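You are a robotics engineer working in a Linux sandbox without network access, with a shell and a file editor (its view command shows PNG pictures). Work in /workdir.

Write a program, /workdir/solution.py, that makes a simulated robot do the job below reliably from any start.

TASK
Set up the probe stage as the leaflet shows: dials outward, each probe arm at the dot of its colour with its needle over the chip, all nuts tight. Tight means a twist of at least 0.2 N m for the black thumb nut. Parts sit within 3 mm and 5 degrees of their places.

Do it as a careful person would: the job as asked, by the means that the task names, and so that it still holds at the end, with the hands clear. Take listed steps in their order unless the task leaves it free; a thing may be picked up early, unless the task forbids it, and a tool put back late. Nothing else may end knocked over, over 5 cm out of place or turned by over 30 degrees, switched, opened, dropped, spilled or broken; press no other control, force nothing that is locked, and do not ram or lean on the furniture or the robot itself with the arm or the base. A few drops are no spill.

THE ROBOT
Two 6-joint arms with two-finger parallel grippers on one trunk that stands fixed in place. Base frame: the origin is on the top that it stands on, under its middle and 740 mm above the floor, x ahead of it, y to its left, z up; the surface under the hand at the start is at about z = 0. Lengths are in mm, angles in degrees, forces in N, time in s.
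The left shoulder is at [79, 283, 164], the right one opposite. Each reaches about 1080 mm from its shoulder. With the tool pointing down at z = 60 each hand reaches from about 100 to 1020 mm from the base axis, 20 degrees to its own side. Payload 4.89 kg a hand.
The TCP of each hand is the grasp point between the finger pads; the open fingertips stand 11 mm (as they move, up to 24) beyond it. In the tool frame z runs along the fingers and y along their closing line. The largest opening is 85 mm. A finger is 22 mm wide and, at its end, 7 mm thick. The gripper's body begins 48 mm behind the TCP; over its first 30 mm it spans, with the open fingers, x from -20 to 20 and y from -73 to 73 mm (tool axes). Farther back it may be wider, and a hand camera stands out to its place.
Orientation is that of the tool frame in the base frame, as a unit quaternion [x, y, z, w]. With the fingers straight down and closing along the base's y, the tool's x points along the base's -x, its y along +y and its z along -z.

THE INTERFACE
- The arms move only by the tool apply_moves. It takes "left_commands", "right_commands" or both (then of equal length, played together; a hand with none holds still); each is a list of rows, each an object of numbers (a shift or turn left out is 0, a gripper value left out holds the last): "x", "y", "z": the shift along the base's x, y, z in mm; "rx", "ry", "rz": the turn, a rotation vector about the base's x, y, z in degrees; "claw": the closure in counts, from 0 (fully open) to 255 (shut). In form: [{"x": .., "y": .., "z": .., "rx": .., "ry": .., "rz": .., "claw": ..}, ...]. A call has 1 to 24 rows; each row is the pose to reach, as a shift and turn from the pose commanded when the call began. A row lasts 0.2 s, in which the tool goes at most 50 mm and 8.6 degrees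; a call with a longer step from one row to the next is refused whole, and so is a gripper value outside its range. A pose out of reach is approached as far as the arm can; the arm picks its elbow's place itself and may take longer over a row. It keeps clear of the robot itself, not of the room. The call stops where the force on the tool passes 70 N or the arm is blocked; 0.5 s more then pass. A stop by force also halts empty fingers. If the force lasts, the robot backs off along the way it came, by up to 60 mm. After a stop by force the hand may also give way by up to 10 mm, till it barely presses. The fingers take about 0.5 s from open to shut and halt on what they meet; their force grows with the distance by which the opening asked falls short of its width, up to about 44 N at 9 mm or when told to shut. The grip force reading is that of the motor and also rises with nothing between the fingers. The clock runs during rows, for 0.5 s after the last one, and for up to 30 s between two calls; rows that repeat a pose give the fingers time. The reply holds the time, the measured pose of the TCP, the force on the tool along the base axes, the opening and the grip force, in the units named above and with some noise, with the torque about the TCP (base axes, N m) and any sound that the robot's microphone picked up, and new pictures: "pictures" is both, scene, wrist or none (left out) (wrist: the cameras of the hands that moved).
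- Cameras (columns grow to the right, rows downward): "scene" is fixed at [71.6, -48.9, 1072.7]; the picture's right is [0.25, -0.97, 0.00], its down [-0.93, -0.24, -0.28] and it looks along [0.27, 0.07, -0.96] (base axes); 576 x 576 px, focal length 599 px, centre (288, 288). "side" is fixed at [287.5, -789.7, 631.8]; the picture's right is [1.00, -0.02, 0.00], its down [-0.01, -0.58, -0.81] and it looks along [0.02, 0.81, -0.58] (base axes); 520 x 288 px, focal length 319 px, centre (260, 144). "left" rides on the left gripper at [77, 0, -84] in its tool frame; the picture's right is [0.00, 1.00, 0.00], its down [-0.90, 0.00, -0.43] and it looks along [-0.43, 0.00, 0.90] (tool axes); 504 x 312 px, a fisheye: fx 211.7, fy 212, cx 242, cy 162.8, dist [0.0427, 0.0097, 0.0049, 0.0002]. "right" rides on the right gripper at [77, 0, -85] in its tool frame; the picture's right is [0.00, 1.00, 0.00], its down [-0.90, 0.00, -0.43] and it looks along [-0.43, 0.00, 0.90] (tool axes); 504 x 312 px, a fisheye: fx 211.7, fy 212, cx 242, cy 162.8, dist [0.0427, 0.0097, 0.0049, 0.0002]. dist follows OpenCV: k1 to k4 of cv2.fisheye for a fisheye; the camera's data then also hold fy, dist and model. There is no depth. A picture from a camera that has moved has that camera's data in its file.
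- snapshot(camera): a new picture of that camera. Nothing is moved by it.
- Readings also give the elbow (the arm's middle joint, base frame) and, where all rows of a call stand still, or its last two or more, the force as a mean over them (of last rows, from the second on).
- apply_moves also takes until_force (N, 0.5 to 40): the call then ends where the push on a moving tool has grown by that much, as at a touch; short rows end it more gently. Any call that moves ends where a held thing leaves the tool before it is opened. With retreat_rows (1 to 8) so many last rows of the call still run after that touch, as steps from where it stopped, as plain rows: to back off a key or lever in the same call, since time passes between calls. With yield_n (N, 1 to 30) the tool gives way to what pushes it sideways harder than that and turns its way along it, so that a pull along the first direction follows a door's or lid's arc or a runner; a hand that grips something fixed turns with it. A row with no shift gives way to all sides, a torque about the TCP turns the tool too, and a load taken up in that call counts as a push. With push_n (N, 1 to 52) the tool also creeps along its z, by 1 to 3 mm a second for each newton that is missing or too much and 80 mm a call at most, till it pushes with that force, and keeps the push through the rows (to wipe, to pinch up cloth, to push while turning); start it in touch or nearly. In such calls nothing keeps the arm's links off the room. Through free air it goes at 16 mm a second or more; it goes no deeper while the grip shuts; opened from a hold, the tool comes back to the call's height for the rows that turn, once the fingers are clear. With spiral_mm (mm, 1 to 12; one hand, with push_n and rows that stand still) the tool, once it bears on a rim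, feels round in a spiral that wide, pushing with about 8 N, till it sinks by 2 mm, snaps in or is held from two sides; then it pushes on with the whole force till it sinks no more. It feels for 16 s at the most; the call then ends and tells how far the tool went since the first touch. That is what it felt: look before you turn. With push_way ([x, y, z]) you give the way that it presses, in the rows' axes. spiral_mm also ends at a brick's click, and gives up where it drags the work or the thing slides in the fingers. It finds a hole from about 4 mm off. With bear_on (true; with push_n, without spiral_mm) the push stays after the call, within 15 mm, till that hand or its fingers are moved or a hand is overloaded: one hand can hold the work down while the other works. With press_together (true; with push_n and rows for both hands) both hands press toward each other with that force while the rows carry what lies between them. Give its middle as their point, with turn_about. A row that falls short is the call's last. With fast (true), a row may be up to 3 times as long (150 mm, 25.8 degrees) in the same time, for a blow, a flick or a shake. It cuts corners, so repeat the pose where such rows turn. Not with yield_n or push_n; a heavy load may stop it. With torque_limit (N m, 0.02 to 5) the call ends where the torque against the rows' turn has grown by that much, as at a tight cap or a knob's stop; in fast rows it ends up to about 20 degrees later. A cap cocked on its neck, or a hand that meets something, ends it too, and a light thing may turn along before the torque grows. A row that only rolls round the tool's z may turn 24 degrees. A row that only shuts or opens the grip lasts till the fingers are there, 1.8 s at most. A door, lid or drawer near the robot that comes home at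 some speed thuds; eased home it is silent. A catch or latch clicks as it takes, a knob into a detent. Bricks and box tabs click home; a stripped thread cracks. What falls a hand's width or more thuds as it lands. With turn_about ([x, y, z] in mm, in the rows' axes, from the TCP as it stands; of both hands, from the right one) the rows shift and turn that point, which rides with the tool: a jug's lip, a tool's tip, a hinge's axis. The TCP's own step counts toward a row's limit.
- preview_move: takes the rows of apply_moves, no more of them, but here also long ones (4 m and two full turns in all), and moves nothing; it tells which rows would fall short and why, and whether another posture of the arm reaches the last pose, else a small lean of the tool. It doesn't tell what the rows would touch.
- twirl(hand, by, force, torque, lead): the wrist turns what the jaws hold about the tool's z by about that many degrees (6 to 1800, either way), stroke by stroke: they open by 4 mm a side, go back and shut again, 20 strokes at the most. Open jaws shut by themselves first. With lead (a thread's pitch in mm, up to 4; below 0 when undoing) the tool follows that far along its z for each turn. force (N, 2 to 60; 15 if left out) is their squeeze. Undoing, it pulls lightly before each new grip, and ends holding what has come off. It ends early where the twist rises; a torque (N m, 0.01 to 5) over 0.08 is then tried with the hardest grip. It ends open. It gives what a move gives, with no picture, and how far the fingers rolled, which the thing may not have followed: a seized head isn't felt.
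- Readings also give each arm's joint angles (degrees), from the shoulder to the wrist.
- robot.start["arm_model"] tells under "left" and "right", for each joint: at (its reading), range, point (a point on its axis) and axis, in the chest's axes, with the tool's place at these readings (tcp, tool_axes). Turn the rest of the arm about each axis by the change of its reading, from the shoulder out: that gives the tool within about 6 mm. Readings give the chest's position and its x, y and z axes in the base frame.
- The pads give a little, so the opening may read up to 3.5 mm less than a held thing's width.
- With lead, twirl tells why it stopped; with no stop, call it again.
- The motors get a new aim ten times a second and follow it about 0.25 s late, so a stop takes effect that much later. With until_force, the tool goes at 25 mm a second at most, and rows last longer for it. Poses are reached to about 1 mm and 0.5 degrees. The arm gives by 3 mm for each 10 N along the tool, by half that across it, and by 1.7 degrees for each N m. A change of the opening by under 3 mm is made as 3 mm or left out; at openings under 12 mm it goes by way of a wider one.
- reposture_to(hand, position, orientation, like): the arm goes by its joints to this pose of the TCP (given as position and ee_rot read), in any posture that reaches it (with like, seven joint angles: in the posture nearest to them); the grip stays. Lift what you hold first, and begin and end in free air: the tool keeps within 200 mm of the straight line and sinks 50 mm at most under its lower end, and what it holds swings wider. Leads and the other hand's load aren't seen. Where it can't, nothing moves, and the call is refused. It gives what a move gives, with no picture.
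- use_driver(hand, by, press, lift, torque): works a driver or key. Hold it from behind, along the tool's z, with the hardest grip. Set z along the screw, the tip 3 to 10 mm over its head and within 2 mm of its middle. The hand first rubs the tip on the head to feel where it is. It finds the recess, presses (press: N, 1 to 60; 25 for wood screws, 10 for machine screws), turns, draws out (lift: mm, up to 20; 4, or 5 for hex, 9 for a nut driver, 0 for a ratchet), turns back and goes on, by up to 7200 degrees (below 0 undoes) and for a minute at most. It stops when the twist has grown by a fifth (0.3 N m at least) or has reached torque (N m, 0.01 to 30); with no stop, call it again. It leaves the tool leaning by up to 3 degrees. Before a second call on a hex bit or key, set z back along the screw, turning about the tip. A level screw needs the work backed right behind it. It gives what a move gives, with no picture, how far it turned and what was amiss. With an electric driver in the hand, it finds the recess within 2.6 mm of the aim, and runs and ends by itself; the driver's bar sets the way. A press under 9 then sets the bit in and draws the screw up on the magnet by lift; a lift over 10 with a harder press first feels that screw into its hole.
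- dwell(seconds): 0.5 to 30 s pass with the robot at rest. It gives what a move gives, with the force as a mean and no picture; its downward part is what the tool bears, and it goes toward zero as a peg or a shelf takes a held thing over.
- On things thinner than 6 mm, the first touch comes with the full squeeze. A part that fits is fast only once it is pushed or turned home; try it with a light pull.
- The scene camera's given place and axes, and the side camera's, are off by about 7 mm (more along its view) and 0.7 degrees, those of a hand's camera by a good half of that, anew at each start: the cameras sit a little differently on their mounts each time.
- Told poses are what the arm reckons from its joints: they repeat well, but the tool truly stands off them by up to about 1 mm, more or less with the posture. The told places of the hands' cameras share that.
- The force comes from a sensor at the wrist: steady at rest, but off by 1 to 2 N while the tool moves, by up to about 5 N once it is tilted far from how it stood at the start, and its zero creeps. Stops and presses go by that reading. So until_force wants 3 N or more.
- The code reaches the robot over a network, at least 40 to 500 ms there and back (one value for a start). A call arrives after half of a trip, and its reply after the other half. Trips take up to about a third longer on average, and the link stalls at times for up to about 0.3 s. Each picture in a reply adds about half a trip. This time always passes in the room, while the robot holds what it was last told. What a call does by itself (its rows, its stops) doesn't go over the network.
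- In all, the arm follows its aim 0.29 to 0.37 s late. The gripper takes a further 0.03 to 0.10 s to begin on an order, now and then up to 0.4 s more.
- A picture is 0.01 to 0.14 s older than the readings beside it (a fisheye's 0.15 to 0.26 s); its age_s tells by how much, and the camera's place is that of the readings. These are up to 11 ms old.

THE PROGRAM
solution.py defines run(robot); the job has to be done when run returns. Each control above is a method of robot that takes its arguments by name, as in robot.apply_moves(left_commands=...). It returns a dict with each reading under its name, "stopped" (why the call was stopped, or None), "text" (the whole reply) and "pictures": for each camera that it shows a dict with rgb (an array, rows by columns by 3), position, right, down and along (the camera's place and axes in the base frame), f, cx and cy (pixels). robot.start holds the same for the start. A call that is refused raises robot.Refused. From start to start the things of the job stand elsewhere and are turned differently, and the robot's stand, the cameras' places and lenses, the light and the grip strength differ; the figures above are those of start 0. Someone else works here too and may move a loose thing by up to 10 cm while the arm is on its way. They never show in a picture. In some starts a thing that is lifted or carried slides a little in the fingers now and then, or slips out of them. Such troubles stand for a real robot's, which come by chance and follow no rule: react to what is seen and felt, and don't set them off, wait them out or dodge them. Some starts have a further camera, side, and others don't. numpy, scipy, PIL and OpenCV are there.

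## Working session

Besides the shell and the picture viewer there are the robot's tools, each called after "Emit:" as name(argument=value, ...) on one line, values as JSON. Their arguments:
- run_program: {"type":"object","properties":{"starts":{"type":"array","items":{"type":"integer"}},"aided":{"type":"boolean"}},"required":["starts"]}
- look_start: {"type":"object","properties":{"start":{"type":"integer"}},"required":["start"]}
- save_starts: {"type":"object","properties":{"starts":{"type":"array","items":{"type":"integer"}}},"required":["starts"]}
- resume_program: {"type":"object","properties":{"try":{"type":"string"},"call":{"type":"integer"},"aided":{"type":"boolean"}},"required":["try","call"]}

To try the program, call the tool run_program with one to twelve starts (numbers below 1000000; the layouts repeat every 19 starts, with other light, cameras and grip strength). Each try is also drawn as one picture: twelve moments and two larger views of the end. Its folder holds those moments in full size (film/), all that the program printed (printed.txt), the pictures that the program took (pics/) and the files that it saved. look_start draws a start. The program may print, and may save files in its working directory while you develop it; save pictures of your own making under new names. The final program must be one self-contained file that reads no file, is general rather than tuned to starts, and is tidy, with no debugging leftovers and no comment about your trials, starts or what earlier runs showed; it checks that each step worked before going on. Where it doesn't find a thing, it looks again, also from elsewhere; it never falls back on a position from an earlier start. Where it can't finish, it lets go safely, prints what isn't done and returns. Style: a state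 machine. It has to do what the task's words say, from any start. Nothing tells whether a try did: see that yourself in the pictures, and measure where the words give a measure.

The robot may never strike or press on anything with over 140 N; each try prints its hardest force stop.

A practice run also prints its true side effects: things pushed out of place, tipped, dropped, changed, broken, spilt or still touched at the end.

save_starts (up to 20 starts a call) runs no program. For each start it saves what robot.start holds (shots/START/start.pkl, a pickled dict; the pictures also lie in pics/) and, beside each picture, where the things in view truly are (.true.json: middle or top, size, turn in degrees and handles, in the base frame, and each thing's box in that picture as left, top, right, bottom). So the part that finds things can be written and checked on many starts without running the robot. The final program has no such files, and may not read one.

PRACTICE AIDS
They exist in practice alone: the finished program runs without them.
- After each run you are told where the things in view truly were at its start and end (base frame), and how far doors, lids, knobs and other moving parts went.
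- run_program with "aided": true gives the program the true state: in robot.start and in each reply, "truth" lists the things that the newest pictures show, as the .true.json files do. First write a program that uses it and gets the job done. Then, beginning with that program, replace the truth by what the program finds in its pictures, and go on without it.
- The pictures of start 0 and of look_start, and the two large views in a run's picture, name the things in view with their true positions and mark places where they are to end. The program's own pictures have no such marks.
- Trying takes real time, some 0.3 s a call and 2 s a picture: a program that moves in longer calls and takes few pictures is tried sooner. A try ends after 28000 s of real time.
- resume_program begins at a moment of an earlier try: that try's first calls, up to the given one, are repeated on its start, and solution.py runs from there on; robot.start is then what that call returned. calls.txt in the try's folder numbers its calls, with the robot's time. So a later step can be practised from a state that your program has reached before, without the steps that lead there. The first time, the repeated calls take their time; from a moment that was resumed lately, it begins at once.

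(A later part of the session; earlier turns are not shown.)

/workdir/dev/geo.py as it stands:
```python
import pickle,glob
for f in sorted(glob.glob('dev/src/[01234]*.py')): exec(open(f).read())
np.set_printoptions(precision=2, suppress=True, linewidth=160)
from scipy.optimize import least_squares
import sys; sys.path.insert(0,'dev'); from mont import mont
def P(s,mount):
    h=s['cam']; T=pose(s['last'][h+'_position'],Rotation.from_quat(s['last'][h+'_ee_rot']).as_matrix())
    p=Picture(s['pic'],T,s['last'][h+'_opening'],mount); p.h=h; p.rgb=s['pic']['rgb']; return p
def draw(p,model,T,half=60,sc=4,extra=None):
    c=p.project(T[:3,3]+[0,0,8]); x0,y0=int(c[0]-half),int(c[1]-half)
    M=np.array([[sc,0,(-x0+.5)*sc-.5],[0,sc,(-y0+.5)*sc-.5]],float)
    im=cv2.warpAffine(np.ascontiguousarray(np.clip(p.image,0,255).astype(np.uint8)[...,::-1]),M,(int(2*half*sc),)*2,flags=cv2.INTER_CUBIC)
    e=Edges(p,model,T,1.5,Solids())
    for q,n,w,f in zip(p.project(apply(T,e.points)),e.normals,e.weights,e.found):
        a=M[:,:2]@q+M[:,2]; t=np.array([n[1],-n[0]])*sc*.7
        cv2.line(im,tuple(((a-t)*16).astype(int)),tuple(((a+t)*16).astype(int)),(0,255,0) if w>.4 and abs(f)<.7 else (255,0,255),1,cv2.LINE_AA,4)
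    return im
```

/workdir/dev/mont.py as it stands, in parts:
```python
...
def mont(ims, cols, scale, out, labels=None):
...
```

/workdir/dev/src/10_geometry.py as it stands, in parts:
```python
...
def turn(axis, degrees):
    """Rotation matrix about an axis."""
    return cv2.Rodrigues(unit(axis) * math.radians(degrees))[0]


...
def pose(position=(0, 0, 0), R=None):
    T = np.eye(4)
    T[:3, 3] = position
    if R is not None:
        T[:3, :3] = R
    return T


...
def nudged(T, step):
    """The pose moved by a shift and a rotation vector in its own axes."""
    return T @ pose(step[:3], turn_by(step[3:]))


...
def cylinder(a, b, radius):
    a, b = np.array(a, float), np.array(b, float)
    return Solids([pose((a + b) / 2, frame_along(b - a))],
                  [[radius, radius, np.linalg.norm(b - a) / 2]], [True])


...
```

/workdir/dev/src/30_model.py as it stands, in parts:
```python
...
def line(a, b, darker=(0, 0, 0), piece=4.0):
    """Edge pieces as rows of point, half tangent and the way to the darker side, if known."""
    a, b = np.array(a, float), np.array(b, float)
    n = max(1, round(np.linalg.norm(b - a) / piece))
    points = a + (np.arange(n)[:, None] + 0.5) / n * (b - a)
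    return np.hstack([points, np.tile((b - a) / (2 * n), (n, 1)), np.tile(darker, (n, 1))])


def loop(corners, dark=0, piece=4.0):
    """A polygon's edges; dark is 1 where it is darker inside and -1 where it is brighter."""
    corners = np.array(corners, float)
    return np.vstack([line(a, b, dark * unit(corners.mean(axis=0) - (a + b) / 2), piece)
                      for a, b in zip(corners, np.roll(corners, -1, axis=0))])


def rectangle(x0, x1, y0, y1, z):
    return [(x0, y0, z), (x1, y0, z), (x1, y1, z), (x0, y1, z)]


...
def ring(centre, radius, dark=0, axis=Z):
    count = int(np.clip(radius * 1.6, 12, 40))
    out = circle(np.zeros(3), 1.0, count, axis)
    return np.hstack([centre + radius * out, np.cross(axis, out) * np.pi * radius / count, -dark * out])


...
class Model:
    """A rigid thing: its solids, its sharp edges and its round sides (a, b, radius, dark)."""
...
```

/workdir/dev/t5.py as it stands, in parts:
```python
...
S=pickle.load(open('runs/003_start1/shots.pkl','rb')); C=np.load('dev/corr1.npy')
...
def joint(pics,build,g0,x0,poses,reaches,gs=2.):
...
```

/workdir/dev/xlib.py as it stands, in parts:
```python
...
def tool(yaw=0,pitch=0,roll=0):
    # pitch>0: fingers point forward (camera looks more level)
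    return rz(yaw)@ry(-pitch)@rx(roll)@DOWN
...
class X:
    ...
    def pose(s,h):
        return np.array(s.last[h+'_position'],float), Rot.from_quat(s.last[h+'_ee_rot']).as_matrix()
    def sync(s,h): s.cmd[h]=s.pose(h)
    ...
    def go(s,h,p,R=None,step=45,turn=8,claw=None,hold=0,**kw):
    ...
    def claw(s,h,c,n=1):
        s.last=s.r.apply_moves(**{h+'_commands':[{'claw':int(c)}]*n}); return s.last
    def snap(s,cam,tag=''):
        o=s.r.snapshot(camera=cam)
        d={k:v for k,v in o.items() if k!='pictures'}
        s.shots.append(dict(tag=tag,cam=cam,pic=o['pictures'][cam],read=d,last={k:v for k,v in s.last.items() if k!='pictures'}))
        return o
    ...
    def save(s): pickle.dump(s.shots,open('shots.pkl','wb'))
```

```bash
cd /workdir; cat > dev/t7.py <<'EOF'
exec(open('dev/t5.py').read().split("if __name__")[0])
C=np.array([[-3.05,1.75,3.44,-0.44,-0.5,-0.05],[1.01,-1.58,-9.22,-0.23,-0.05,-0.19]])
def run(name,names,g0,build,T0,ks,half=45):
    names=names.split(); b=lambda g:build(**dict(zip(names,g)))
    pics=[P(S[k],C[int(S[k]['cam']=='left')]) for k in ks]
    def poses(x,k,p): return p.eye, nudged(T0,np.r_[x[:3],0,0,x[3]])@pose(x[4+3*k:7+3*k])
    poses.prior=np.r_[np.zeros(4),np.ones(3*len(ks))*3]
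    g,x=joint(pics,b,np.array(g0,float),np.zeros(4+3*len(ks)),poses,(3,2,2,1.5,1.5,1.5))
    print(name,dict(zip(names,g.round(2).tolist()))); print(x[:4],x[4:].reshape(-1,3).std(0))
    return [draw(pics[k],b(g),poses(x,k,pics[k])[1],half,160/half) for k in range(len(ks))]
def pos(L,W,floor,gi,go,hr,d0,d1,dz,dr,seam):
    H=34; sol=box((-L,-W,0),(L,W,floor))+box((-L,go,0),(L,W,H))+box((-L,-go,0),(L,-W,H))+cylinder((d0,0,dz),(d1,0,dz),dr)
    E=[loop(rectangle(-L,L,-W,W,0),0,4.1),ring((0,0,floor),hr,1),ring((d0,0,dz),dr,0,X),ring((d1,0,dz),dr,0,X)]
    for s in(1,-1):
        E+=[loop(rectangle(-L,L,s*go,s*W,H),0,4.1),line((-L,s*gi,floor),(L,s*gi,floor),piece=4.1),line((s*L,-gi,floor),(s*L,gi,floor),piece=4.1)]
        E+=[line((t*L,s*W,0),(t*L,s*W,H),piece=4.1) for t in(1,-1)]
    return Model(sol,E,[((d0,0,dz),(d1,0,dz),dr,1)])
ims=run('pos','L W floor gi go hr d0 d1 dz dr seam',[22,14,30,6.5,8,3.7,26,35,19,6.2,10],pos,pose((306,180.5,8),turn(Z,90)),[20,21,22,23,24,25,26,29])[:6]
def arm(x0,x1,W,H,hr,rr,rz,re):
    sol=box((x0,-W,0),(x1,W,H))+cylinder((x0,0,rz),(re,0,rz),rr)
    E=[loop(rectangle(x0,x1,-W,W,z),0,4.1) for z in(0,H)]+[line((x,y,0),(x,y,H),piece=4.1) for x in(x0,x1) for y in(-W,W)]+[ring((0,0,H),hr,1),line((re,-1,rz),(re,1,rz))]
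    return Model(sol,E,[((x0,0,rz),(re,0,rz),rr,0)])
ims+=run('arm','x0 x1 W H hr rr rz re',[-26,22,6,12,3.6,1.6,6,-62],arm,pose((250,230,16),turn(Z,90)),[21,23,24,26,27,28,29],60)[1:]
def nut(R,H,br,hr,bz):
    return Model(cylinder((0,0,0),(0,0,H),R),[ring((0,0,0),R,1),ring((0,0,H),R,0),ring((0,0,bz),br,-1),ring((0,0,bz),hr,1)],[((0,0,0),(0,0,H),R,1)])
ims+=run('nut','R H br hr bz',[12.8,13.5,5,3,14],nut,pose((244,288,8)),[22,26,27,28],22)
def chuck(R,ri,H):
    return Model(cylinder((0,0,0),(0,0,H),R),[ring((0,0,0),R,0),ring((0,0,H),R,0),ring((0,0,H),ri,0)])
ims+=run('chuck','R ri H',[27,19,16],chuck,pose((355,360,8)),[32,33],55)
def chip(R,H,pw,ph,dw):
    return Model(cylinder((0,0,0),(0,0,H),R)+box((-pw,-pw,H),(pw,pw,ph)),[ring((0,0,0),R,0),ring((0,0,H),R,0),loop(rectangle(-pw,pw,-pw,pw,ph),1,4.1),loop(rectangle(-pw,pw,-pw,pw,H),1,4.1),loop(rectangle(-dw,dw,-dw,dw,15),-1)])
ims+=run('chip','R H pw ph dw',[18,12,11.5,14,6],chip,pose((454,-260,8),turn(Z,-2)),[34,35,36],40)
mont(ims,6,1,'v/a.png')
EOF
time python3 dev/t7.py
```

```text
median miss 0.19905207884151313
pos {'L': 21.83, 'W': 13.99, 'floor': 29.8, 'gi': 6.56, 'go': 7.97, 'hr': 3.69, 'd0': 26.35, 'd1': 34.58, 'dz': 20.06, 'dr': 6.43, 'seam': 10.0}
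[-0.43  0.34 -0.34  0.11] [0.11 0.14 0.19]
median miss 0.14748160900834786
arm {'x0': -25.91, 'x1': 21.7, 'W': 5.94, 'H': 11.57, 'hr': 3.65, 'rr': 1.35, 'rz': 7.18, 're': -61.99}
[-0.12  0.46  0.12  0.25] [0.12 0.15 0.02]
median miss 0.17040724914546404
nut {'R': 13.03, 'H': 15.74, 'br': 4.76, 'hr': 3.02, 'bz': 16.64}
[ -0.7   -0.22  -2.41 -16.43] [0.22 0.13 0.02]
median miss 0.13056320830997414
chuck {'R': 26.45, 'ri': 19.44, 'H': 17.71}
[ -0.56   0.29  -1.55 -20.07] [0.01 0.01 0.38]
median miss 0.18394286887226285
chip {'R': 17.83, 'H': 12.5, 'pw': 11.49, 'ph': 13.73, 'dw': 5.8}
[0.07 0.21 0.42 0.02] [0.04 0.28 0.02]
real	0m3.480s
user	0m5.714s
sys	0m0.056s
```

View /workdir/v/a.png

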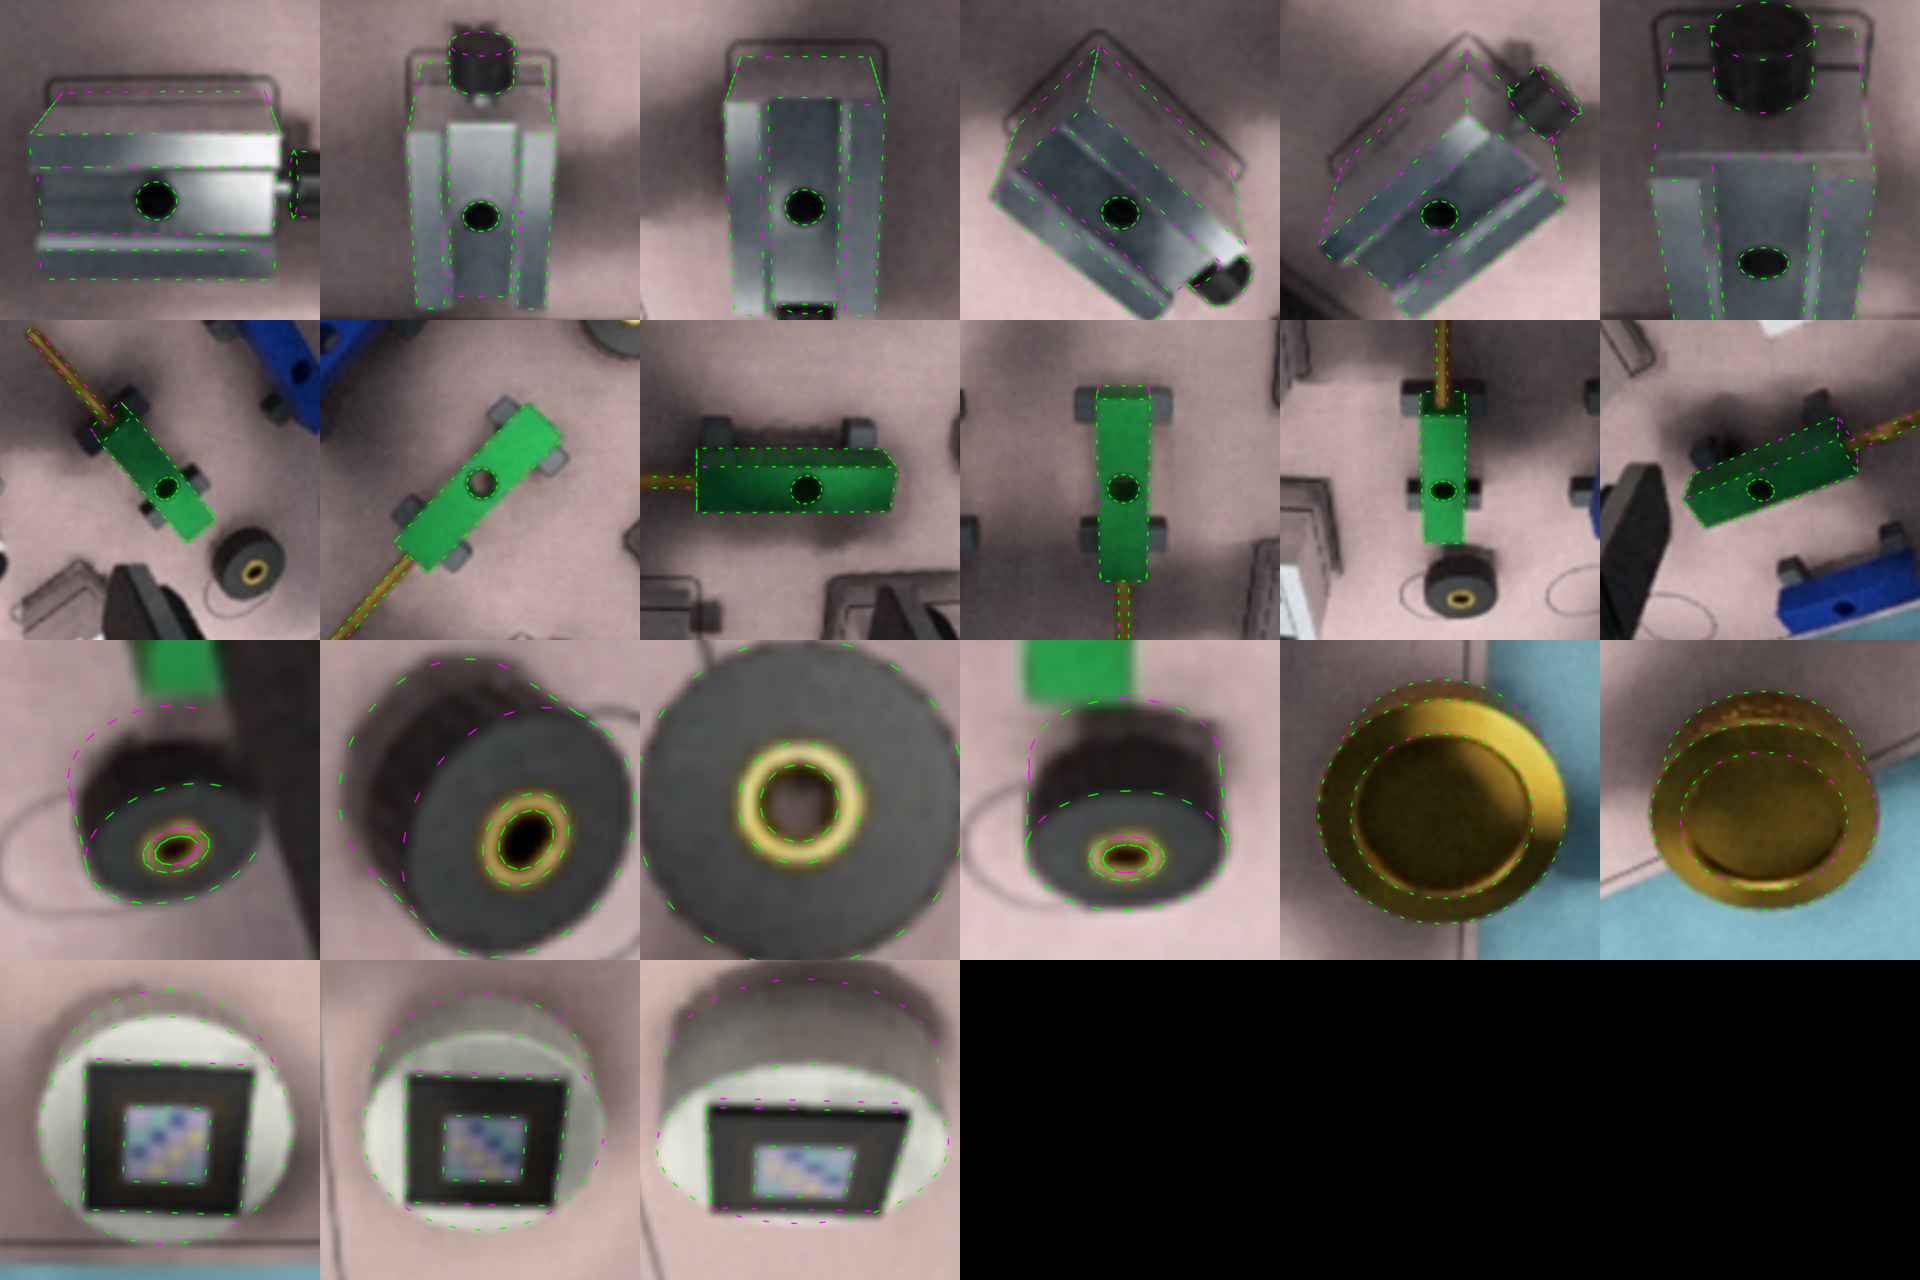

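```bash
cd /workdir; cat > dev/e4.py <<'EOF'
def tip(o):
    y=(o-85.2)/2+37; return math.sqrt(57.5**2-y*y)-33.3
def cl(o): return int(round(np.clip((85.2-o)/85.2*255,0,255)))
def show(x,h,tag):
    l=x.last; print(tag,l['clock'],l[h+'_position'],'F',l[h+'_force'],'T',l[h+'_ft_torque'],'o',l[h+'_opening'],l[h+'_gripper_force'],l['stopped'],[t for t in l['text'].split('\n') if not t.startswith(('left_','right_','chest','clock')) and 'joints allow' not in t])
def run(robot):
    x=X(robot); t0=time.time()
    x.go('left',[450,400,250],tool(0)); x.go('right',[450,-400,250],tool(0))
    for c in (20,60,100,140,180,200,220,235,255,0):
        x.claw('left',c); show(x,'left',f'claw {c}')
    def pick(h,p,ztip,w,yaw,extra=14):
        x.go(h,[p[0],p[1],150],tool(yaw),claw=cl(w+extra)); z=ztip+tip(w)
        x.go(h,[p[0],p[1],z+30]); x.go(h,[p[0],p[1],z],step=10,hold=1); show(x,h,'at'); x.snap(h,'pre')
        x.claw(h,255); show(x,h,'grip'); x.snap(h,'grip')
        x.go(h,[p[0],p[1],150]); show(x,h,'lift'); return z
    def put(h,p,z,yaw,w,above,release=True):
        x.go(h,[p[0],p[1],150],tool(yaw)); x.go(h,[p[0],p[1],z+above],hold=1); show(x,h,'above'); x.snap(h,'above')
        x.go(h,[p[0],p[1],z-4],step=4,until_force=8); show(x,h,f'down (want {z:.1f})'); x.snap(h,'down')
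        if release:
            x.claw(h,cl(w+10)); show(x,h,'rel'); x.go(h,[p[0],p[1],150]); x.snap(h,'after')
    c=np.array([273,-10.]); a=np.radians(58); st=c+82*np.array([np.cos(a),np.sin(a)])
    z=pick('left',(354.6,360.2),12,54,0); put('left',c,z+18,0,54,14); x.go('left',[400,300,200],tool(0))
    z=pick('right',(454,-260),15,36,-2); put('right',c,z+18+11,0,36,12); x.go('right',[450,-400,250],tool(0))
    z=pick('left',(305.7,180.1),24,28,-90); put('left',st,z+18,-122,28,60)
    z=pick('left',(249.6,229.9),21,12,-90); put('left',st,z+40,-122,12,30); x.go('left',[450,400,250],tool(0))
    h='right'
    z=pick(h,(322,-358),13,26,0); put(h,st,z+60,58,26,18,False)
    for i in range(5):
        x.last=robot.twirl(hand=h,by=720,force=15,torque=0.3,lead=1.0); show(x,h,'twirl'); x.sync(h); x.snap(h,'twirl')
    x.go(h,[st[0],st[1],150]); x.snap(h,'end')
    for t in x.shots[-1]['read']['truth']: print(t)
    x.save(); print(time.time()-t0, x.last['clock'])
EOF
cat dev/xlib.py dev/e4.py > solution.py
```

```text
(no output)
```

Emit:
run_program(starts=[1], aided=true)

```text
start 1: the program ran to its end; ended at 303 s after 99 calls; force stops 0; side effects: none; picture: runs/005_start1/film.png
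truly, at the start (base frame, mm): brass chuck middle [355.0, 360.0, 16.0], turned 74.0 degrees; chip carrier middle [454.0, -260.0, 16.0], turned -2.0 degrees; probe positioner middle [306.0, 187.0, 25.0], turned 90.0 degrees; red probe arm middle [250.0, -223.0, 21.0], turned -90.0 degrees; probe positioner middle [266.0, -411.0, 21.0], turned -108.0 degrees; blue probe arm middle [197.0, 203.0, 21.0], turned 90.0 degrees; probe positioner middle [306.0, 277.0, 25.0], turned 90.0 degrees; yellow probe arm middle [154.0, -240.0, 11.0], turned -121.0 degrees; probe positioner middle [23.0, -111.0, 17.0], turned 49.0 degrees; green probe arm middle [250.0, 203.0, 21.0], turned 90.0 degrees; black thumb nut middle [167.0, -331.0, 15.0], turned 5.0 degrees; black thumb nut middle [244.0, 288.0, 15.0], turned -139.0 degrees; black thumb nut middle [322.0, -358.0, 15.0], turned 98.0 degrees; black thumb nut middle [130.0, 153.0, 7.0], turned -68.0 degrees; probe stage leaflet middle [609.0, 89.0, 133.0], turned -89.0 degrees; pink kit board middle [325.0, -10.0, 8.0], turned -90.0 degrees
truly, at the end (base frame, mm): brass chuck middle [272.0, -10.0, 34.0], turned 75.0 degrees; chip carrier middle [273.0, -10.0, 46.0], turned 0.0 degrees; probe positioner middle [320.0, 65.0, 43.0], turned 58.0 degrees; red probe arm middle [250.0, -223.0, 21.0], turned -90.0 degrees; probe positioner middle [266.0, -411.0, 21.0], turned -108.0 degrees; blue probe arm middle [197.0, 203.0, 21.0], turned 90.0 degrees; probe positioner middle [306.0, 276.0, 25.0], turned 90.0 degrees; yellow probe arm middle [151.0, -238.0, 9.0], turned -124.0 degrees; probe positioner middle [23.0, -111.0, 17.0], turned 49.0 degrees; green probe arm middle [302.0, 37.0, 60.0], turned 58.0 degrees; black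 thumb nut middle [167.0, -331.0, 15.0], turned 5.0 degrees; black thumb nut middle [244.0, 288.0, 15.0], turned -139.0 degrees; black thumb nut middle [316.0, 60.0, 75.0], turned 139.0 degrees; black thumb nut middle [130.0, 153.0, 7.0], turned -68.0 degrees; probe stage middle [273.0, -10.0, 44.0], turned -90.0 degrees; pink kit board middle [325.0, -10.0, 8.0], turned -90.0 degrees
']
twirl 301.2 [316.2, 60.0, 95.9] F [0.2, -0.7, 0.2] T [0.11, 0.02, -0.01] o 38.0 0.0 the twist at the wrist rose to the torque asked for ['fingers rolled: 0.0', 'strokes: 2', 'stopped: the twist at the wrist rose to the torque asked for']
{'name': 'brass chuck', 'centre': [272.0, -10.0, 34.0], 'size': [54.0, 54.0, 16.0], 'yaw': 75.0, 'tilt': 0, 'foot_top_z': [26.0, 42.0]}
{'name': 'chip carrier', 'centre': [273.0, -10.0, 46.0], 'size': [36.0, 36.0, 15.0], 'yaw': 0.0, 'tilt': 0, 'foot_top_z': [38.0, 53.0]}
{'name': 'probe positioner', 'centre': [320.0, 65.0, 43.0], 'size': [57.0, 28.0, 34.0], 'yaw': 58.0, 'tilt': 0, 'foot_top_z': [26.0, 60.0]}
{'name': 'red probe arm', 'centre': [250.0, -223.0, 21.0], 'size': [98.0, 12.0, 15.0], 'yaw': -90.0, 'tilt': 0, 'foot_top_z': [13.0, 28.0]}
{'name': 'probe positioner', 'centre': [266.0, -411.0, 21.0], 'size': [57.0, 28.0, 34.0], 'yaw': -108.0, 'tilt': 12, 'foot_top_z': [-3.0, 44.0]}
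{'name': 'blue probe arm', 'centre': [197.0, 203.0, 21.0], 'size': [98.0, 12.0, 15.0], 'yaw': 90.0, 'tilt': 0, 'foot_top_z': [13.0, 28.0]}
{'name': 'probe positioner', 'centre': [306.0, 276.0, 25.0], 'size': [57.0, 28.0, 34.0], 'yaw': 90.0, 'tilt': 0, 'foot_top_z': [8.0, 42.0]}
{'name': 'yellow probe arm', 'centre': [151.0, -238.0, 9.0], 'size': [98.0, 12.0, 15.0], 'yaw': -124.0, 'tilt': 90, 'foot_top_z': [0.0, 17.0]}
{'name': 'probe positioner', 'centre': [23.0, -111.0, 17.0], 'size': [57.0, 28.0, 34.0], 'yaw': 49.0, 'tilt': 0, 'foot_top_z': [0.0, 34.0]}
{'name': 'green probe arm', 'centre': [302.0, 37.0, 60.0], 'size': [98.0, 12.0, 15.0], 'yaw': 58.0, 'tilt': 0, 'foot_top_z': [53.0, 68.0]}
{'name': 'black thumb nut', 'centre': [167.0, -331.0, 15.0], 'size': [26.0, 25.0, 14.0], 'yaw': 5.0, 'tilt': 0, 'foot_top_z': [8.0, 22.0]}
{'name': 'black thumb nut', 'centre': [244.0, 288.0, 15.0], 'size': [26.0, 25.0, 14.0], 'yaw': -139.0, 'tilt': 0, 'foot_top_z': [8.0, 22.0]}
{'name': 'black thumb nut', 'centre': [316.0, 60.0, 75.0], 'size': [26.0, 25.0, 14.0], 'yaw': 139.0, 'tilt': 0, 'foot_top_z': [68.0, 82.0]}
{'name': 'black thumb nut', 'centre': [130.0, 153.0, 7.0], 'size': [26.0, 25.0, 14.0], 'yaw': -68.0, 'tilt': 0, 'foot_top_z': [0.0, 14.0]}
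{'name': 'probe stage', 'centre': [273.0, -10.0, 44.0], 'size': [260.0, 190.0, 72.0], 'yaw': -90.0, 'tilt': 0, 'foot_top_z': [8.0, 80.0]}
{'name': 'pink kit board', 'centre': [325.0, -10.0, 8.0], 'size': [760.0, 320.0, 16.0], 'yaw': -90.0, 'tilt': 0, 'foot_top_z': [0.0, 16.0]}
409.5498433113098 303.0
```

```bash
cd /workdir; ls runs dev dev/src; grep -v "^{" runs/005_start1/printed.txt | cut -c1-330
```

```text
dev:
cal0.py
cam0.py
corr1.npy
corr1b.npy
e1.py
e2.py
e3.py
e4.py
geo.py
mont.py
src
t1.py
t2.py
t3.py
t4.py
t5.py
t6.py
t7.py
xlib.py

dev/src:
00_head.py
10_geometry.py
20_body.py
30_model.py
40_picture.py

runs:
002_start0
003_start1
004_start1
005_start1
claw 20 5.6 [450.4, 399.6, 249.5] F [0.5, -0.2, -0.1] T [0.05, 0.05, 0.0] o 78.5 0.1 None []
claw 60 7.1 [450.4, 399.6, 249.4] F [0.4, -0.3, -0.2] T [0.08, 0.06, 0.0] o 65.3 0.1 None []
claw 100 8.4 [450.4, 399.6, 249.5] F [0.7, -0.3, -0.1] T [0.07, 0.09, 0.0] o 52.5 0.0 None []
claw 140 9.7 [450.4, 399.6, 249.4] F [0.4, -0.3, -0.1] T [0.07, 0.06, 0.0] o 38.3 0.0 None []
claw 180 11.0 [450.4, 399.6, 249.4] F [0.3, -0.2, -0.1] T [0.06, 0.03, 0.0] o 25.1 0.2 None []
claw 200 12.3 [450.4, 399.6, 249.4] F [0.6, -0.2, -0.1] T [0.07, 0.07, 0.0] o 18.5 0.1 None []
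claw 220 13.7 [450.4, 399.6, 249.4] F [0.5, -0.2, -0.1] T [0.07, 0.06, -0.01] o 11.2 0.0 None []
claw 235 15.0 [450.5, 399.6, 249.4] F [0.5, -0.2, 0.0] T [0.07, 0.07, 0.0] o 6.3 0.1 None []
claw 255 16.3 [450.5, 399.6, 249.4] F [0.5, -0.2, 0.1] T [0.07, 0.07, 0.01] o 0.0 22.1 None []
claw 0 18.0 [450.5, 399.6, 249.3] F [0.4, -0.2, -0.1] T [0.07, 0.06, 0.0] o 85.1 0.0 None []
at 22.8 [354.7, 360.7, 32.8] F [0.2, -0.3, 0.1] T [0.05, 0.03, -0.01] o 68.3 0.2 None []
grip 25.0 [354.5, 360.7, 32.9] F [0.3, 0.1, 0.1] T [0.01, 0.04, 0.0] o 53.5 26.2 None []
lift 26.9 [354.4, 360.2, 150.0] F [0.1, -0.6, -2.9] T [0.1, -0.01, -0.02] o 53.5 26.3 None []
above 31.3 [272.7, -9.5, 63.7] F [0.6, -0.2, -2.7] T [0.06, 0.08, 0.01] o 53.5 26.6 None []
STOP stopped in row 5 (left hand): the force on the tool changed by as much as was asked; the commanded pose now lies on the row's line, as far along as the tool got
down (want 50.1) 33.7 [272.8, -9.5, 50.6] F [1.1, 0.0, -2.5] T [0.04, 0.14, 0.0] o 53.5 26.5 stopped in row 5 (left hand): the force on the tool changed by as much as was asked; the commanded pose now lies on the row's line, as far along as the tool got ["stopped in row 5 (left hand): the force on the tool changed by as much as 
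rel 35.4 [272.8, -9.6, 50.8] F [0.9, 0.0, 0.3] T [0.02, 0.11, -0.01] o 64.7 0.0 None []
at 44.9 [453.8, -260.0, 37.5] F [0.0, 0.0, 0.3] T [0.01, 0.01, 0.0] o 50.2 0.0 None []
grip 47.2 [453.8, -260.0, 37.7] F [0.0, 0.0, 0.7] T [0.02, -0.02, 0.0] o 36.0 26.9 None []
lift 49.1 [453.2, -260.1, 149.5] F [-0.1, -0.1, -0.3] T [0.02, -0.02, -0.01] o 36.0 27.1 None []
above 52.9 [272.8, -10.3, 78.6] F [-0.1, -0.1, -0.1] T [0.03, -0.03, 0.01] o 36.0 26.2 None []
STOP stopped in row 4 (right hand): the force on the tool changed by as much as was asked; the commanded pose now lies on the row's line, as far along as the tool got
down (want 66.8) 55.0 [273.1, -10.0, 67.6] F [0.1, 0.1, 1.0] T [0.02, 0.01, 0.01] o 36.0 26.9 stopped in row 4 (right hand): the force on the tool changed by as much as was asked; the commanded pose now lies on the row's line, as far along as the tool got ["stopped in row 4 (right hand): the force on the tool changed by as much 
rel 56.7 [273.0, -10.0, 67.6] F [-0.1, -0.3, 0.4] T [0.03, -0.02, 0.01] o 46.5 0.1 None []
at 67.8 [305.7, 179.4, 47.9] F [0.4, -0.3, 1.0] T [0.06, 0.05, 0.0] o 41.6 0.1 None []
grip 70.5 [305.8, 179.5, 47.9] F [-0.9, 0.1, 3.7] T [0.19, 0.02, 0.02] o 28.1 27.7 None []
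lift 72.4 [305.5, 179.4, 149.4] F [0.2, -0.7, -1.7] T [0.11, 0.0, -0.03] o 28.1 26.4 None []
above 75.5 [316.6, 59.0, 125.4] F [0.2, -0.6, -0.8] T [0.11, 0.01, 0.0] o 28.1 26.6 None []
STOP stopped in row 16 (left hand): the force on the tool changed by as much as was asked; the commanded pose now lies on the row's line, as far along as the tool got
down (want 65.6) 80.0 [316.6, 58.8, 65.8] F [0.2, -0.1, 1.0] T [0.01, 0.07, 0.0] o 28.1 27.6 stopped in row 16 (left hand): the force on the tool changed by as much as was asked; the commanded pose now lies on the row's line, as far along as the tool got ["stopped in row 16 (left hand): the force on the tool changed by as much a
rel 81.8 [316.6, 58.8, 65.7] F [0.1, -0.1, 0.3] T [0.03, 0.01, -0.01] o 37.6 0.1 None []
at 88.5 [249.1, 229.9, 45.2] F [0.6, -0.2, 0.7] T [0.04, 0.07, -0.02] o 25.7 0.1 None []
grip 90.2 [249.1, 229.9, 45.3] F [0.6, -0.4, 0.6] T [0.07, 0.08, -0.02] o 11.9 26.7 None []
lift 92.0 [249.3, 229.9, 150.1] F [1.3, -0.6, -0.3] T [0.09, 0.18, -0.03] o 11.9 26.7 None []
above 95.2 [316.3, 59.8, 115.0] F [0.2, -0.4, -0.5] T [0.1, 0.02, -0.02] o 11.9 26.7 None []
STOP stopped in row 9 (left hand): the force on the tool changed by as much as was asked; the commanded pose now lies on the row's line, as far along as the tool got
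down (want 85.2) 98.5 [316.6, 59.6, 85.2] F [0.6, -0.6, 1.0] T [0.09, 0.06, -0.03] o 11.9 26.7 stopped in row 9 (left hand): the force on the tool changed by as much as was asked; the commanded pose now lies on the row's line, as far along as the tool got ["stopped in row 9 (left hand): the force on the tool changed by as much a
rel 100.2 [316.6, 59.6, 85.1] F [0.3, -0.5, 0.3] T [0.11, 0.02, -0.03] o 22.4 0.0 None []
at 110.8 [320.9, -358.2, 37.2] F [-0.2, -0.5, 0.6] T [0.09, -0.04, 0.0] o 40.3 0.0 None []
grip 112.5 [320.9, -358.2, 37.3] F [-0.1, -0.3, 0.6] T [0.06, -0.02, 0.01] o 25.7 26.8 None []
lift 114.4 [321.1, -358.3, 150.6] F [0.0, -0.3, -0.1] T [0.05, 0.0, -0.02] o 25.7 27.1 None []
above 118.8 [315.5, 58.5, 115.1] F [-0.1, -0.4, 0.6] T [0.07, -0.02, 0.01] o 25.7 26.5 None []
STOP stopped in row 5 (right hand): the force on the tool changed by as much as was asked; the commanded pose now lies on the row's line, as far along as the tool got
down (want 96.7) 121.0 [315.5, 58.6, 103.3] F [-0.5, -0.3, 0.9] T [0.05, -0.09, 0.0] o 25.7 27.2 stopped in row 5 (right hand): the force on the tool changed by as much as was asked; the commanded pose now lies on the row's line, as far along as the tool got ["stopped in row 5 (right hand): the force on the tool changed by as mu
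twirl 172.2 [316.4, 60.2, 100.7] F [-0.1, 0.0, 0.3] T [0.02, -0.03, 0.0] o 38.3 0.0 None ['fingers rolled: 720.0', 'strokes: 6']
twirl 224.2 [315.8, 59.7, 98.3] F [-0.1, -0.4, -0.1] T [0.07, -0.01, 0.01] o 38.0 0.0 None ['fingers rolled: 720.0', 'strokes: 6']
twirl 275.3 [315.8, 60.1, 95.8] F [0.0, -0.3, -0.1] T [0.05, -0.02, -0.02] o 38.0 0.1 None ['fingers rolled: 720.0', 'strokes: 6']
twirl 288.9 [316.0, 59.9, 95.8] F [0.1, -0.1, -0.1] T [0.02, 0.02, -0.01] o 38.0 0.0 the twist at the wrist rose to the torque asked for ['fingers rolled: 9.0', 'strokes: 2', 'stopped: the twist at the wrist rose to the torque asked for']
twirl 301.2 [316.2, 60.0, 95.9] F [0.2, -0.7, 0.2] T [0.11, 0.02, -0.01] o 38.0 0.0 the twist at the wrist rose to the torque asked for ['fingers rolled: 0.0', 'strokes: 2', 'stopped: the twist at the wrist rose to the torque asked for']
409.5498433113098 303.0
```

```bash
cd /workdir; python3 -c "
import pickle,sys,cv2,numpy as np
sys.path.insert(0,'dev'); from mont import mont
S=pickle.load(open('runs/005_start1/shots.pkl','rb'))
ks=[k for k,s in enumerate(S) if s['tag'] in('above','after','end')]+[21,23]
g=lambda k:S[k]['pic']['rgb'][40:312,102:382,::-1]
mont([g(k) for k in ks],4,1.6,'v/a.png',[str(k)+S[k]['tag'] for k in ks])
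"
```

```text
(no output)
```

View /workdir/v/a.png

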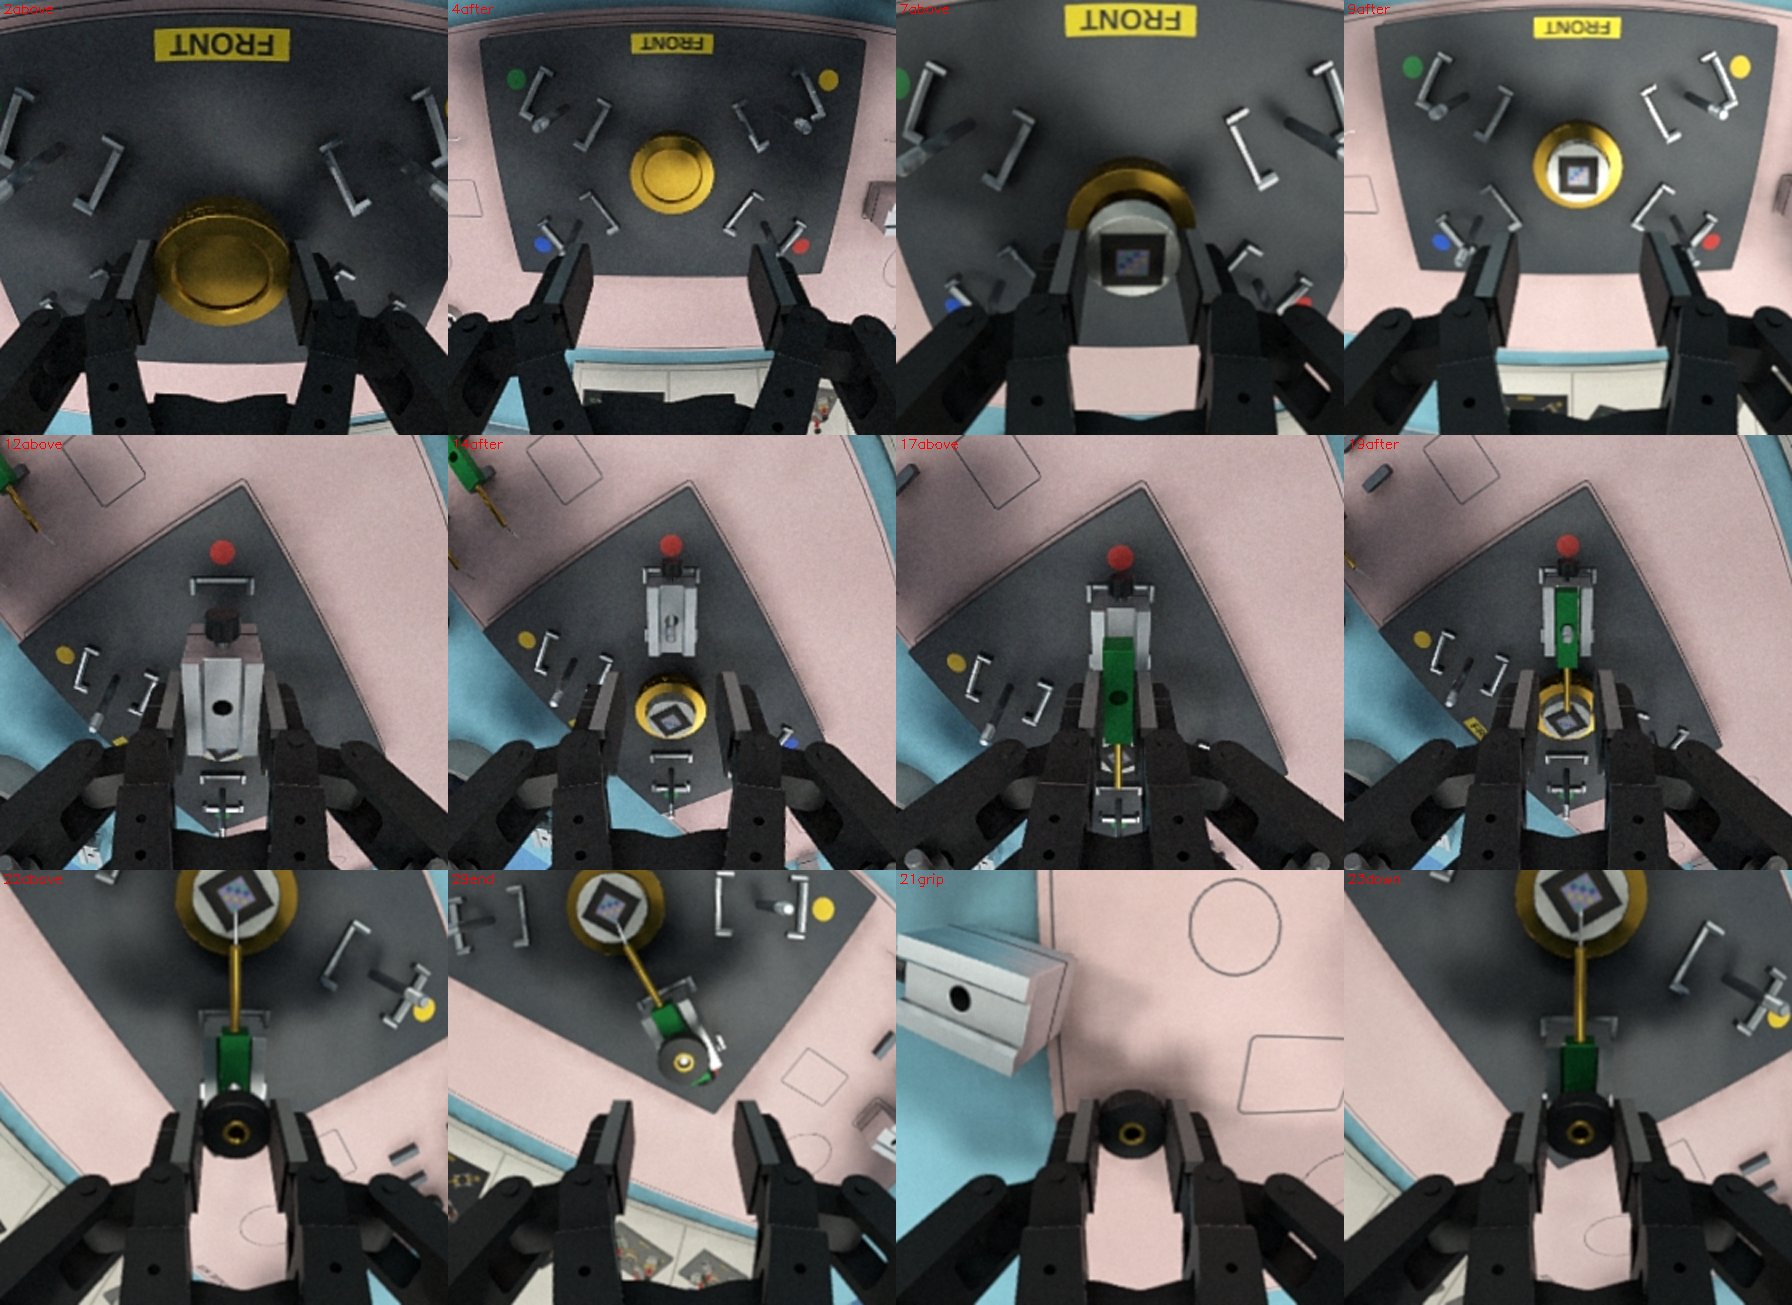

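```bash
cd /workdir; tail -18 runs/005_start1/calls.txt | head -8; cat > dev/e5.py <<'EOF'
def cl(o): return int(round(np.clip((85.2-o)/85.2*255,0,255)))
def show(x,h,tag):
    l=x.last; print(tag,round(time.time()-T0),l['clock'],l[h+'_position'],'q7',l[h+'_joint angles'][6],'F',l[h+'_force'],'T',l[h+'_ft_torque'],'o',l[h+'_opening'],l[h+'_gripper_force'],[t[:150] for t in l['text'].split('\n') if not t.startswith(('left_','right_','chest','clock')) and 'joints allow' not in t])
T0=time.time()
def run(robot):
    x=X(robot); h='right'
    def roll(by,claw=None,dz=0,step=23.5,**kw):
        n=int(math.ceil(abs(by)/step)); rows=[{'rz':-by*(i+1)/n,'z':dz*(i+1)/n} for i in range(n)]
        try: x.last=robot.apply_moves(right_commands=rows,**kw)
        except robot.Refused as e:
            print('refused',e); return roll(by,claw,0,step,**kw) if dz else None
        x.sync(h)
    q=lambda:x.last[h+'_joint angles'][6]
    show(x,h,'start')
    x.last=robot.apply_moves(right_commands=[{'z':-0.8}]); show(x,h,'press')
    roll(165-q(),dz=-.5,torque_limit=0.15); show(x,h,'first')
    for i in range(8):
        x.claw(h,cl(38)); show(x,h,'open')
        roll(-165-q(),step=23.5 if i<2 else 60,**({} if i<2 else {'fast':True})); show(x,h,'back')
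        x.claw(h,255); show(x,h,'shut')
        roll(165-q(),dz=-1.15,torque_limit=0.15); show(x,h,'turn')
        if x.last['stopped']: break
    x.last=robot.dwell(seconds=.5); show(x,h,'dwell')
    x.last=robot.twirl(hand=h,by=120,force=30,torque=0.4,lead=1.25); show(x,h,'twirl'); x.sync(h)
    x.claw(h,255); show(x,h,'shut')
    for i in range(6):
        roll(.5); show(x,h,'probe')
    x.claw(h,cl(38)); x.go(h,x.cmd[h][0]+[0,0,60]); x.snap(h,'end')
    for t in x.shots[-1]['read']['truth']:
        if t['centre'][2]>50: print(t)
EOF
cat dev/xlib.py dev/e5.py > solution.py
```

```text
82 114.4 s apply_moves
83 117.5 s apply_moves
84 118.8 s apply_moves
85 119.1 s snapshot
86 121.0 s apply_moves
87 121.3 s snapshot
88 172.2 s twirl
89 172.5 s snapshot
```

Emit:
resume_program(try="005_start1", call=86, aided=true)

```text
start 1: the program ran to its end; ended at 203 s after 52 calls; force stops 0; side effects: none; picture: runs/006_start1/film.png
truly, at the start (base frame, mm): brass chuck middle [355.0, 360.0, 16.0], turned 74.0 degrees; chip carrier middle [454.0, -260.0, 16.0], turned -2.0 degrees; probe positioner middle [306.0, 187.0, 25.0], turned 90.0 degrees; red probe arm middle [250.0, -223.0, 21.0], turned -90.0 degrees; probe positioner middle [266.0, -411.0, 21.0], turned -108.0 degrees; blue probe arm middle [197.0, 203.0, 21.0], turned 90.0 degrees; probe positioner middle [306.0, 277.0, 25.0], turned 90.0 degrees; yellow probe arm middle [154.0, -240.0, 11.0], turned -121.0 degrees; probe positioner middle [23.0, -111.0, 17.0], turned 49.0 degrees; green probe arm middle [250.0, 203.0, 21.0], turned 90.0 degrees; black thumb nut middle [167.0, -331.0, 15.0], turned 5.0 degrees; black thumb nut middle [244.0, 288.0, 15.0], turned -139.0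 degrees; black thumb nut middle [322.0, -358.0, 15.0], turned 98.0 degrees; black thumb nut middle [130.0, 153.0, 7.0], turned -68.0 degrees; probe stage leaflet middle [609.0, 89.0, 133.0], turned -89.0 degrees; pink kit board middle [325.0, -10.0, 8.0], turned -90.0 degrees
truly, at the end (base frame, mm): brass chuck middle [273.0, -10.0, 34.0], turned 75.0 degrees; chip carrier middle [273.0, -10.0, 46.0], turned 0.0 degrees; probe positioner middle [320.0, 65.0, 43.0], turned 58.0 degrees; red probe arm middle [250.0, -223.0, 21.0], turned -90.0 degrees; probe positioner middle [266.0, -411.0, 21.0], turned -108.0 degrees; blue probe arm middle [197.0, 203.0, 21.0], turned 90.0 degrees; probe positioner middle [306.0, 276.0, 25.0], turned 90.0 degrees; yellow probe arm middle [151.0, -238.0, 9.0], turned -124.0 degrees; probe positioner middle [23.0, -111.0, 17.0], turned 49.0 degrees; green probe arm middle [302.0, 36.0, 61.0], turned 58.0 degrees; black thumb nut middle [167.0, -331.0, 15.0], turned 5.0 degrees; black thumb nut middle [244.0, 288.0, 15.0], turned -139.0 degrees; black thumb nut middle [316.0, 59.0, 78.0], turned -82.0 degrees; black thumb nut middle [130.0, 153.0, 7.0], turned -68.0 degrees; probe stage middle [273.0, -10.0, 44.0], turned -90.0 degrees; pink kit board middle [325.0, -10.0, 8.0], turned -90.0 degrees
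 a list of 1 to 24 entries
refused the rows must be a list of 1 to 24 entries
turn 155 159.0 [316.3, 58.7, 99.6] q7 165.0 F [0.1, -0.3, 0.8] T [0.05, 0.01, 0.01] o 26.1 26.3 []
open 158 160.9 [316.3, 58.7, 99.5] q7 165.0 F [0.2, -0.3, 0.2] T [0.04, 0.0, 0.0] o 38.0 0.0 []
refused row 1 steps farther than a row can; nothing moved
back 158 160.9 [316.3, 58.7, 99.5] q7 165.0 F [0.2, -0.3, 0.2] T [0.04, 0.0, 0.0] o 38.0 0.0 []
shut 160 162.7 [316.3, 58.7, 99.7] q7 165.0 F [0.2, -0.4, 0.8] T [0.09, 0.0, -0.01] o 26.1 26.7 []
refused the rows must be a list of 1 to 24 entries
refused the rows must be a list of 1 to 24 entries
turn 160 162.7 [316.3, 58.7, 99.7] q7 165.0 F [0.2, -0.4, 0.8] T [0.09, 0.0, -0.01] o 26.1 26.7 []
open 162 164.5 [316.3, 58.7, 99.6] q7 165.0 F [0.3, -0.4, 0.2] T [0.06, 0.03, 0.0] o 38.0 0.1 []
refused row 1 steps farther than a row can; nothing moved
back 162 164.5 [316.3, 58.7, 99.6] q7 165.0 F [0.3, -0.4, 0.2] T [0.06, 0.03, 0.0] o 38.0 0.1 []
shut 164 166.0 [316.1, 58.8, 99.9] q7 165.0 F [0.4, -0.6, 0.6] T [0.09, 0.03, -0.01] o 26.1 26.8 []
refused the rows must be a list of 1 to 24 entries
refused the rows must be a list of 1 to 24 entries
turn 164 166.0 [316.1, 58.8, 99.9] q7 165.0 F [0.4, -0.6, 0.6] T [0.09, 0.03, -0.01] o 26.1 26.8 []
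dwell 167 167.9 [316.1, 58.8, 99.9] q7 165.0 F [0.1, -0.4, 0.6] T [0.08, -0.01, -0.01] o 26.1 27.2 []
twirl 203 192.3 [316.5, 59.6, 99.8] q7 44.9 F [0.0, -0.2, 0.3] T [0.03, -0.02, 0.0] o 38.9 0.0 ['fingers rolled: 120.0', 'strokes: 3']
shut 205 193.6 [316.5, 59.6, 100.0] q7 44.9 F [-0.1, 0.0, 0.6] T [-0.02, -0.03, 0.01] o 25.7 27.0 []
probe 207 194.7 [316.5, 59.6, 100.0] q7 45.4 F [0.0, 0.0, 0.2] T [0.01, -0.04, 0.02] o 25.7 26.9 []
probe 209 195.8 [316.5, 59.6, 100.0] q7 45.8 F [0.0, -0.2, 0.3] T [0.04, -0.02, 0.02] o 25.7 26.9 []
probe 211 196.9 [316.5, 59.6, 100.0] q7 46.3 F [0.0, -0.2, 0.0] T [0.05, -0.02, 0.02] o 25.7 26.6 []
probe 213 198.1 [316.5, 59.6, 100.0] q7 46.8 F [0.0, -0.1, 0.1] T [0.04, -0.03, 0.01] o 25.7 26.5 []
probe 215 199.1 [316.5, 59.6, 100.0] q7 47.6 F [0.3, -0.4, 0.1] T [0.07, 0.02, 0.02] o 25.7 26.8 []
probe 217 200.2 [316.5, 59.6, 100.0] q7 48.0 F [0.1, -0.4, 0.0] T [0.06, 0.0, 0.02] o 25.7 26.3 []
{'name': 'green probe arm', 'centre': [302.0, 36.0, 61.0], 'size': [98.0, 12.0, 15.0], 'yaw': 58.0, 'tilt': 0, 'foot_top_z': [53.0, 68.0]}
{'name': 'black thumb nut', 'centre': [316.0, 59.0, 78.0], 'size': [26.0, 25.0, 14.0], 'yaw': -82.0, 'tilt': 0, 'foot_top_z': [71.0, 85.0]}
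```

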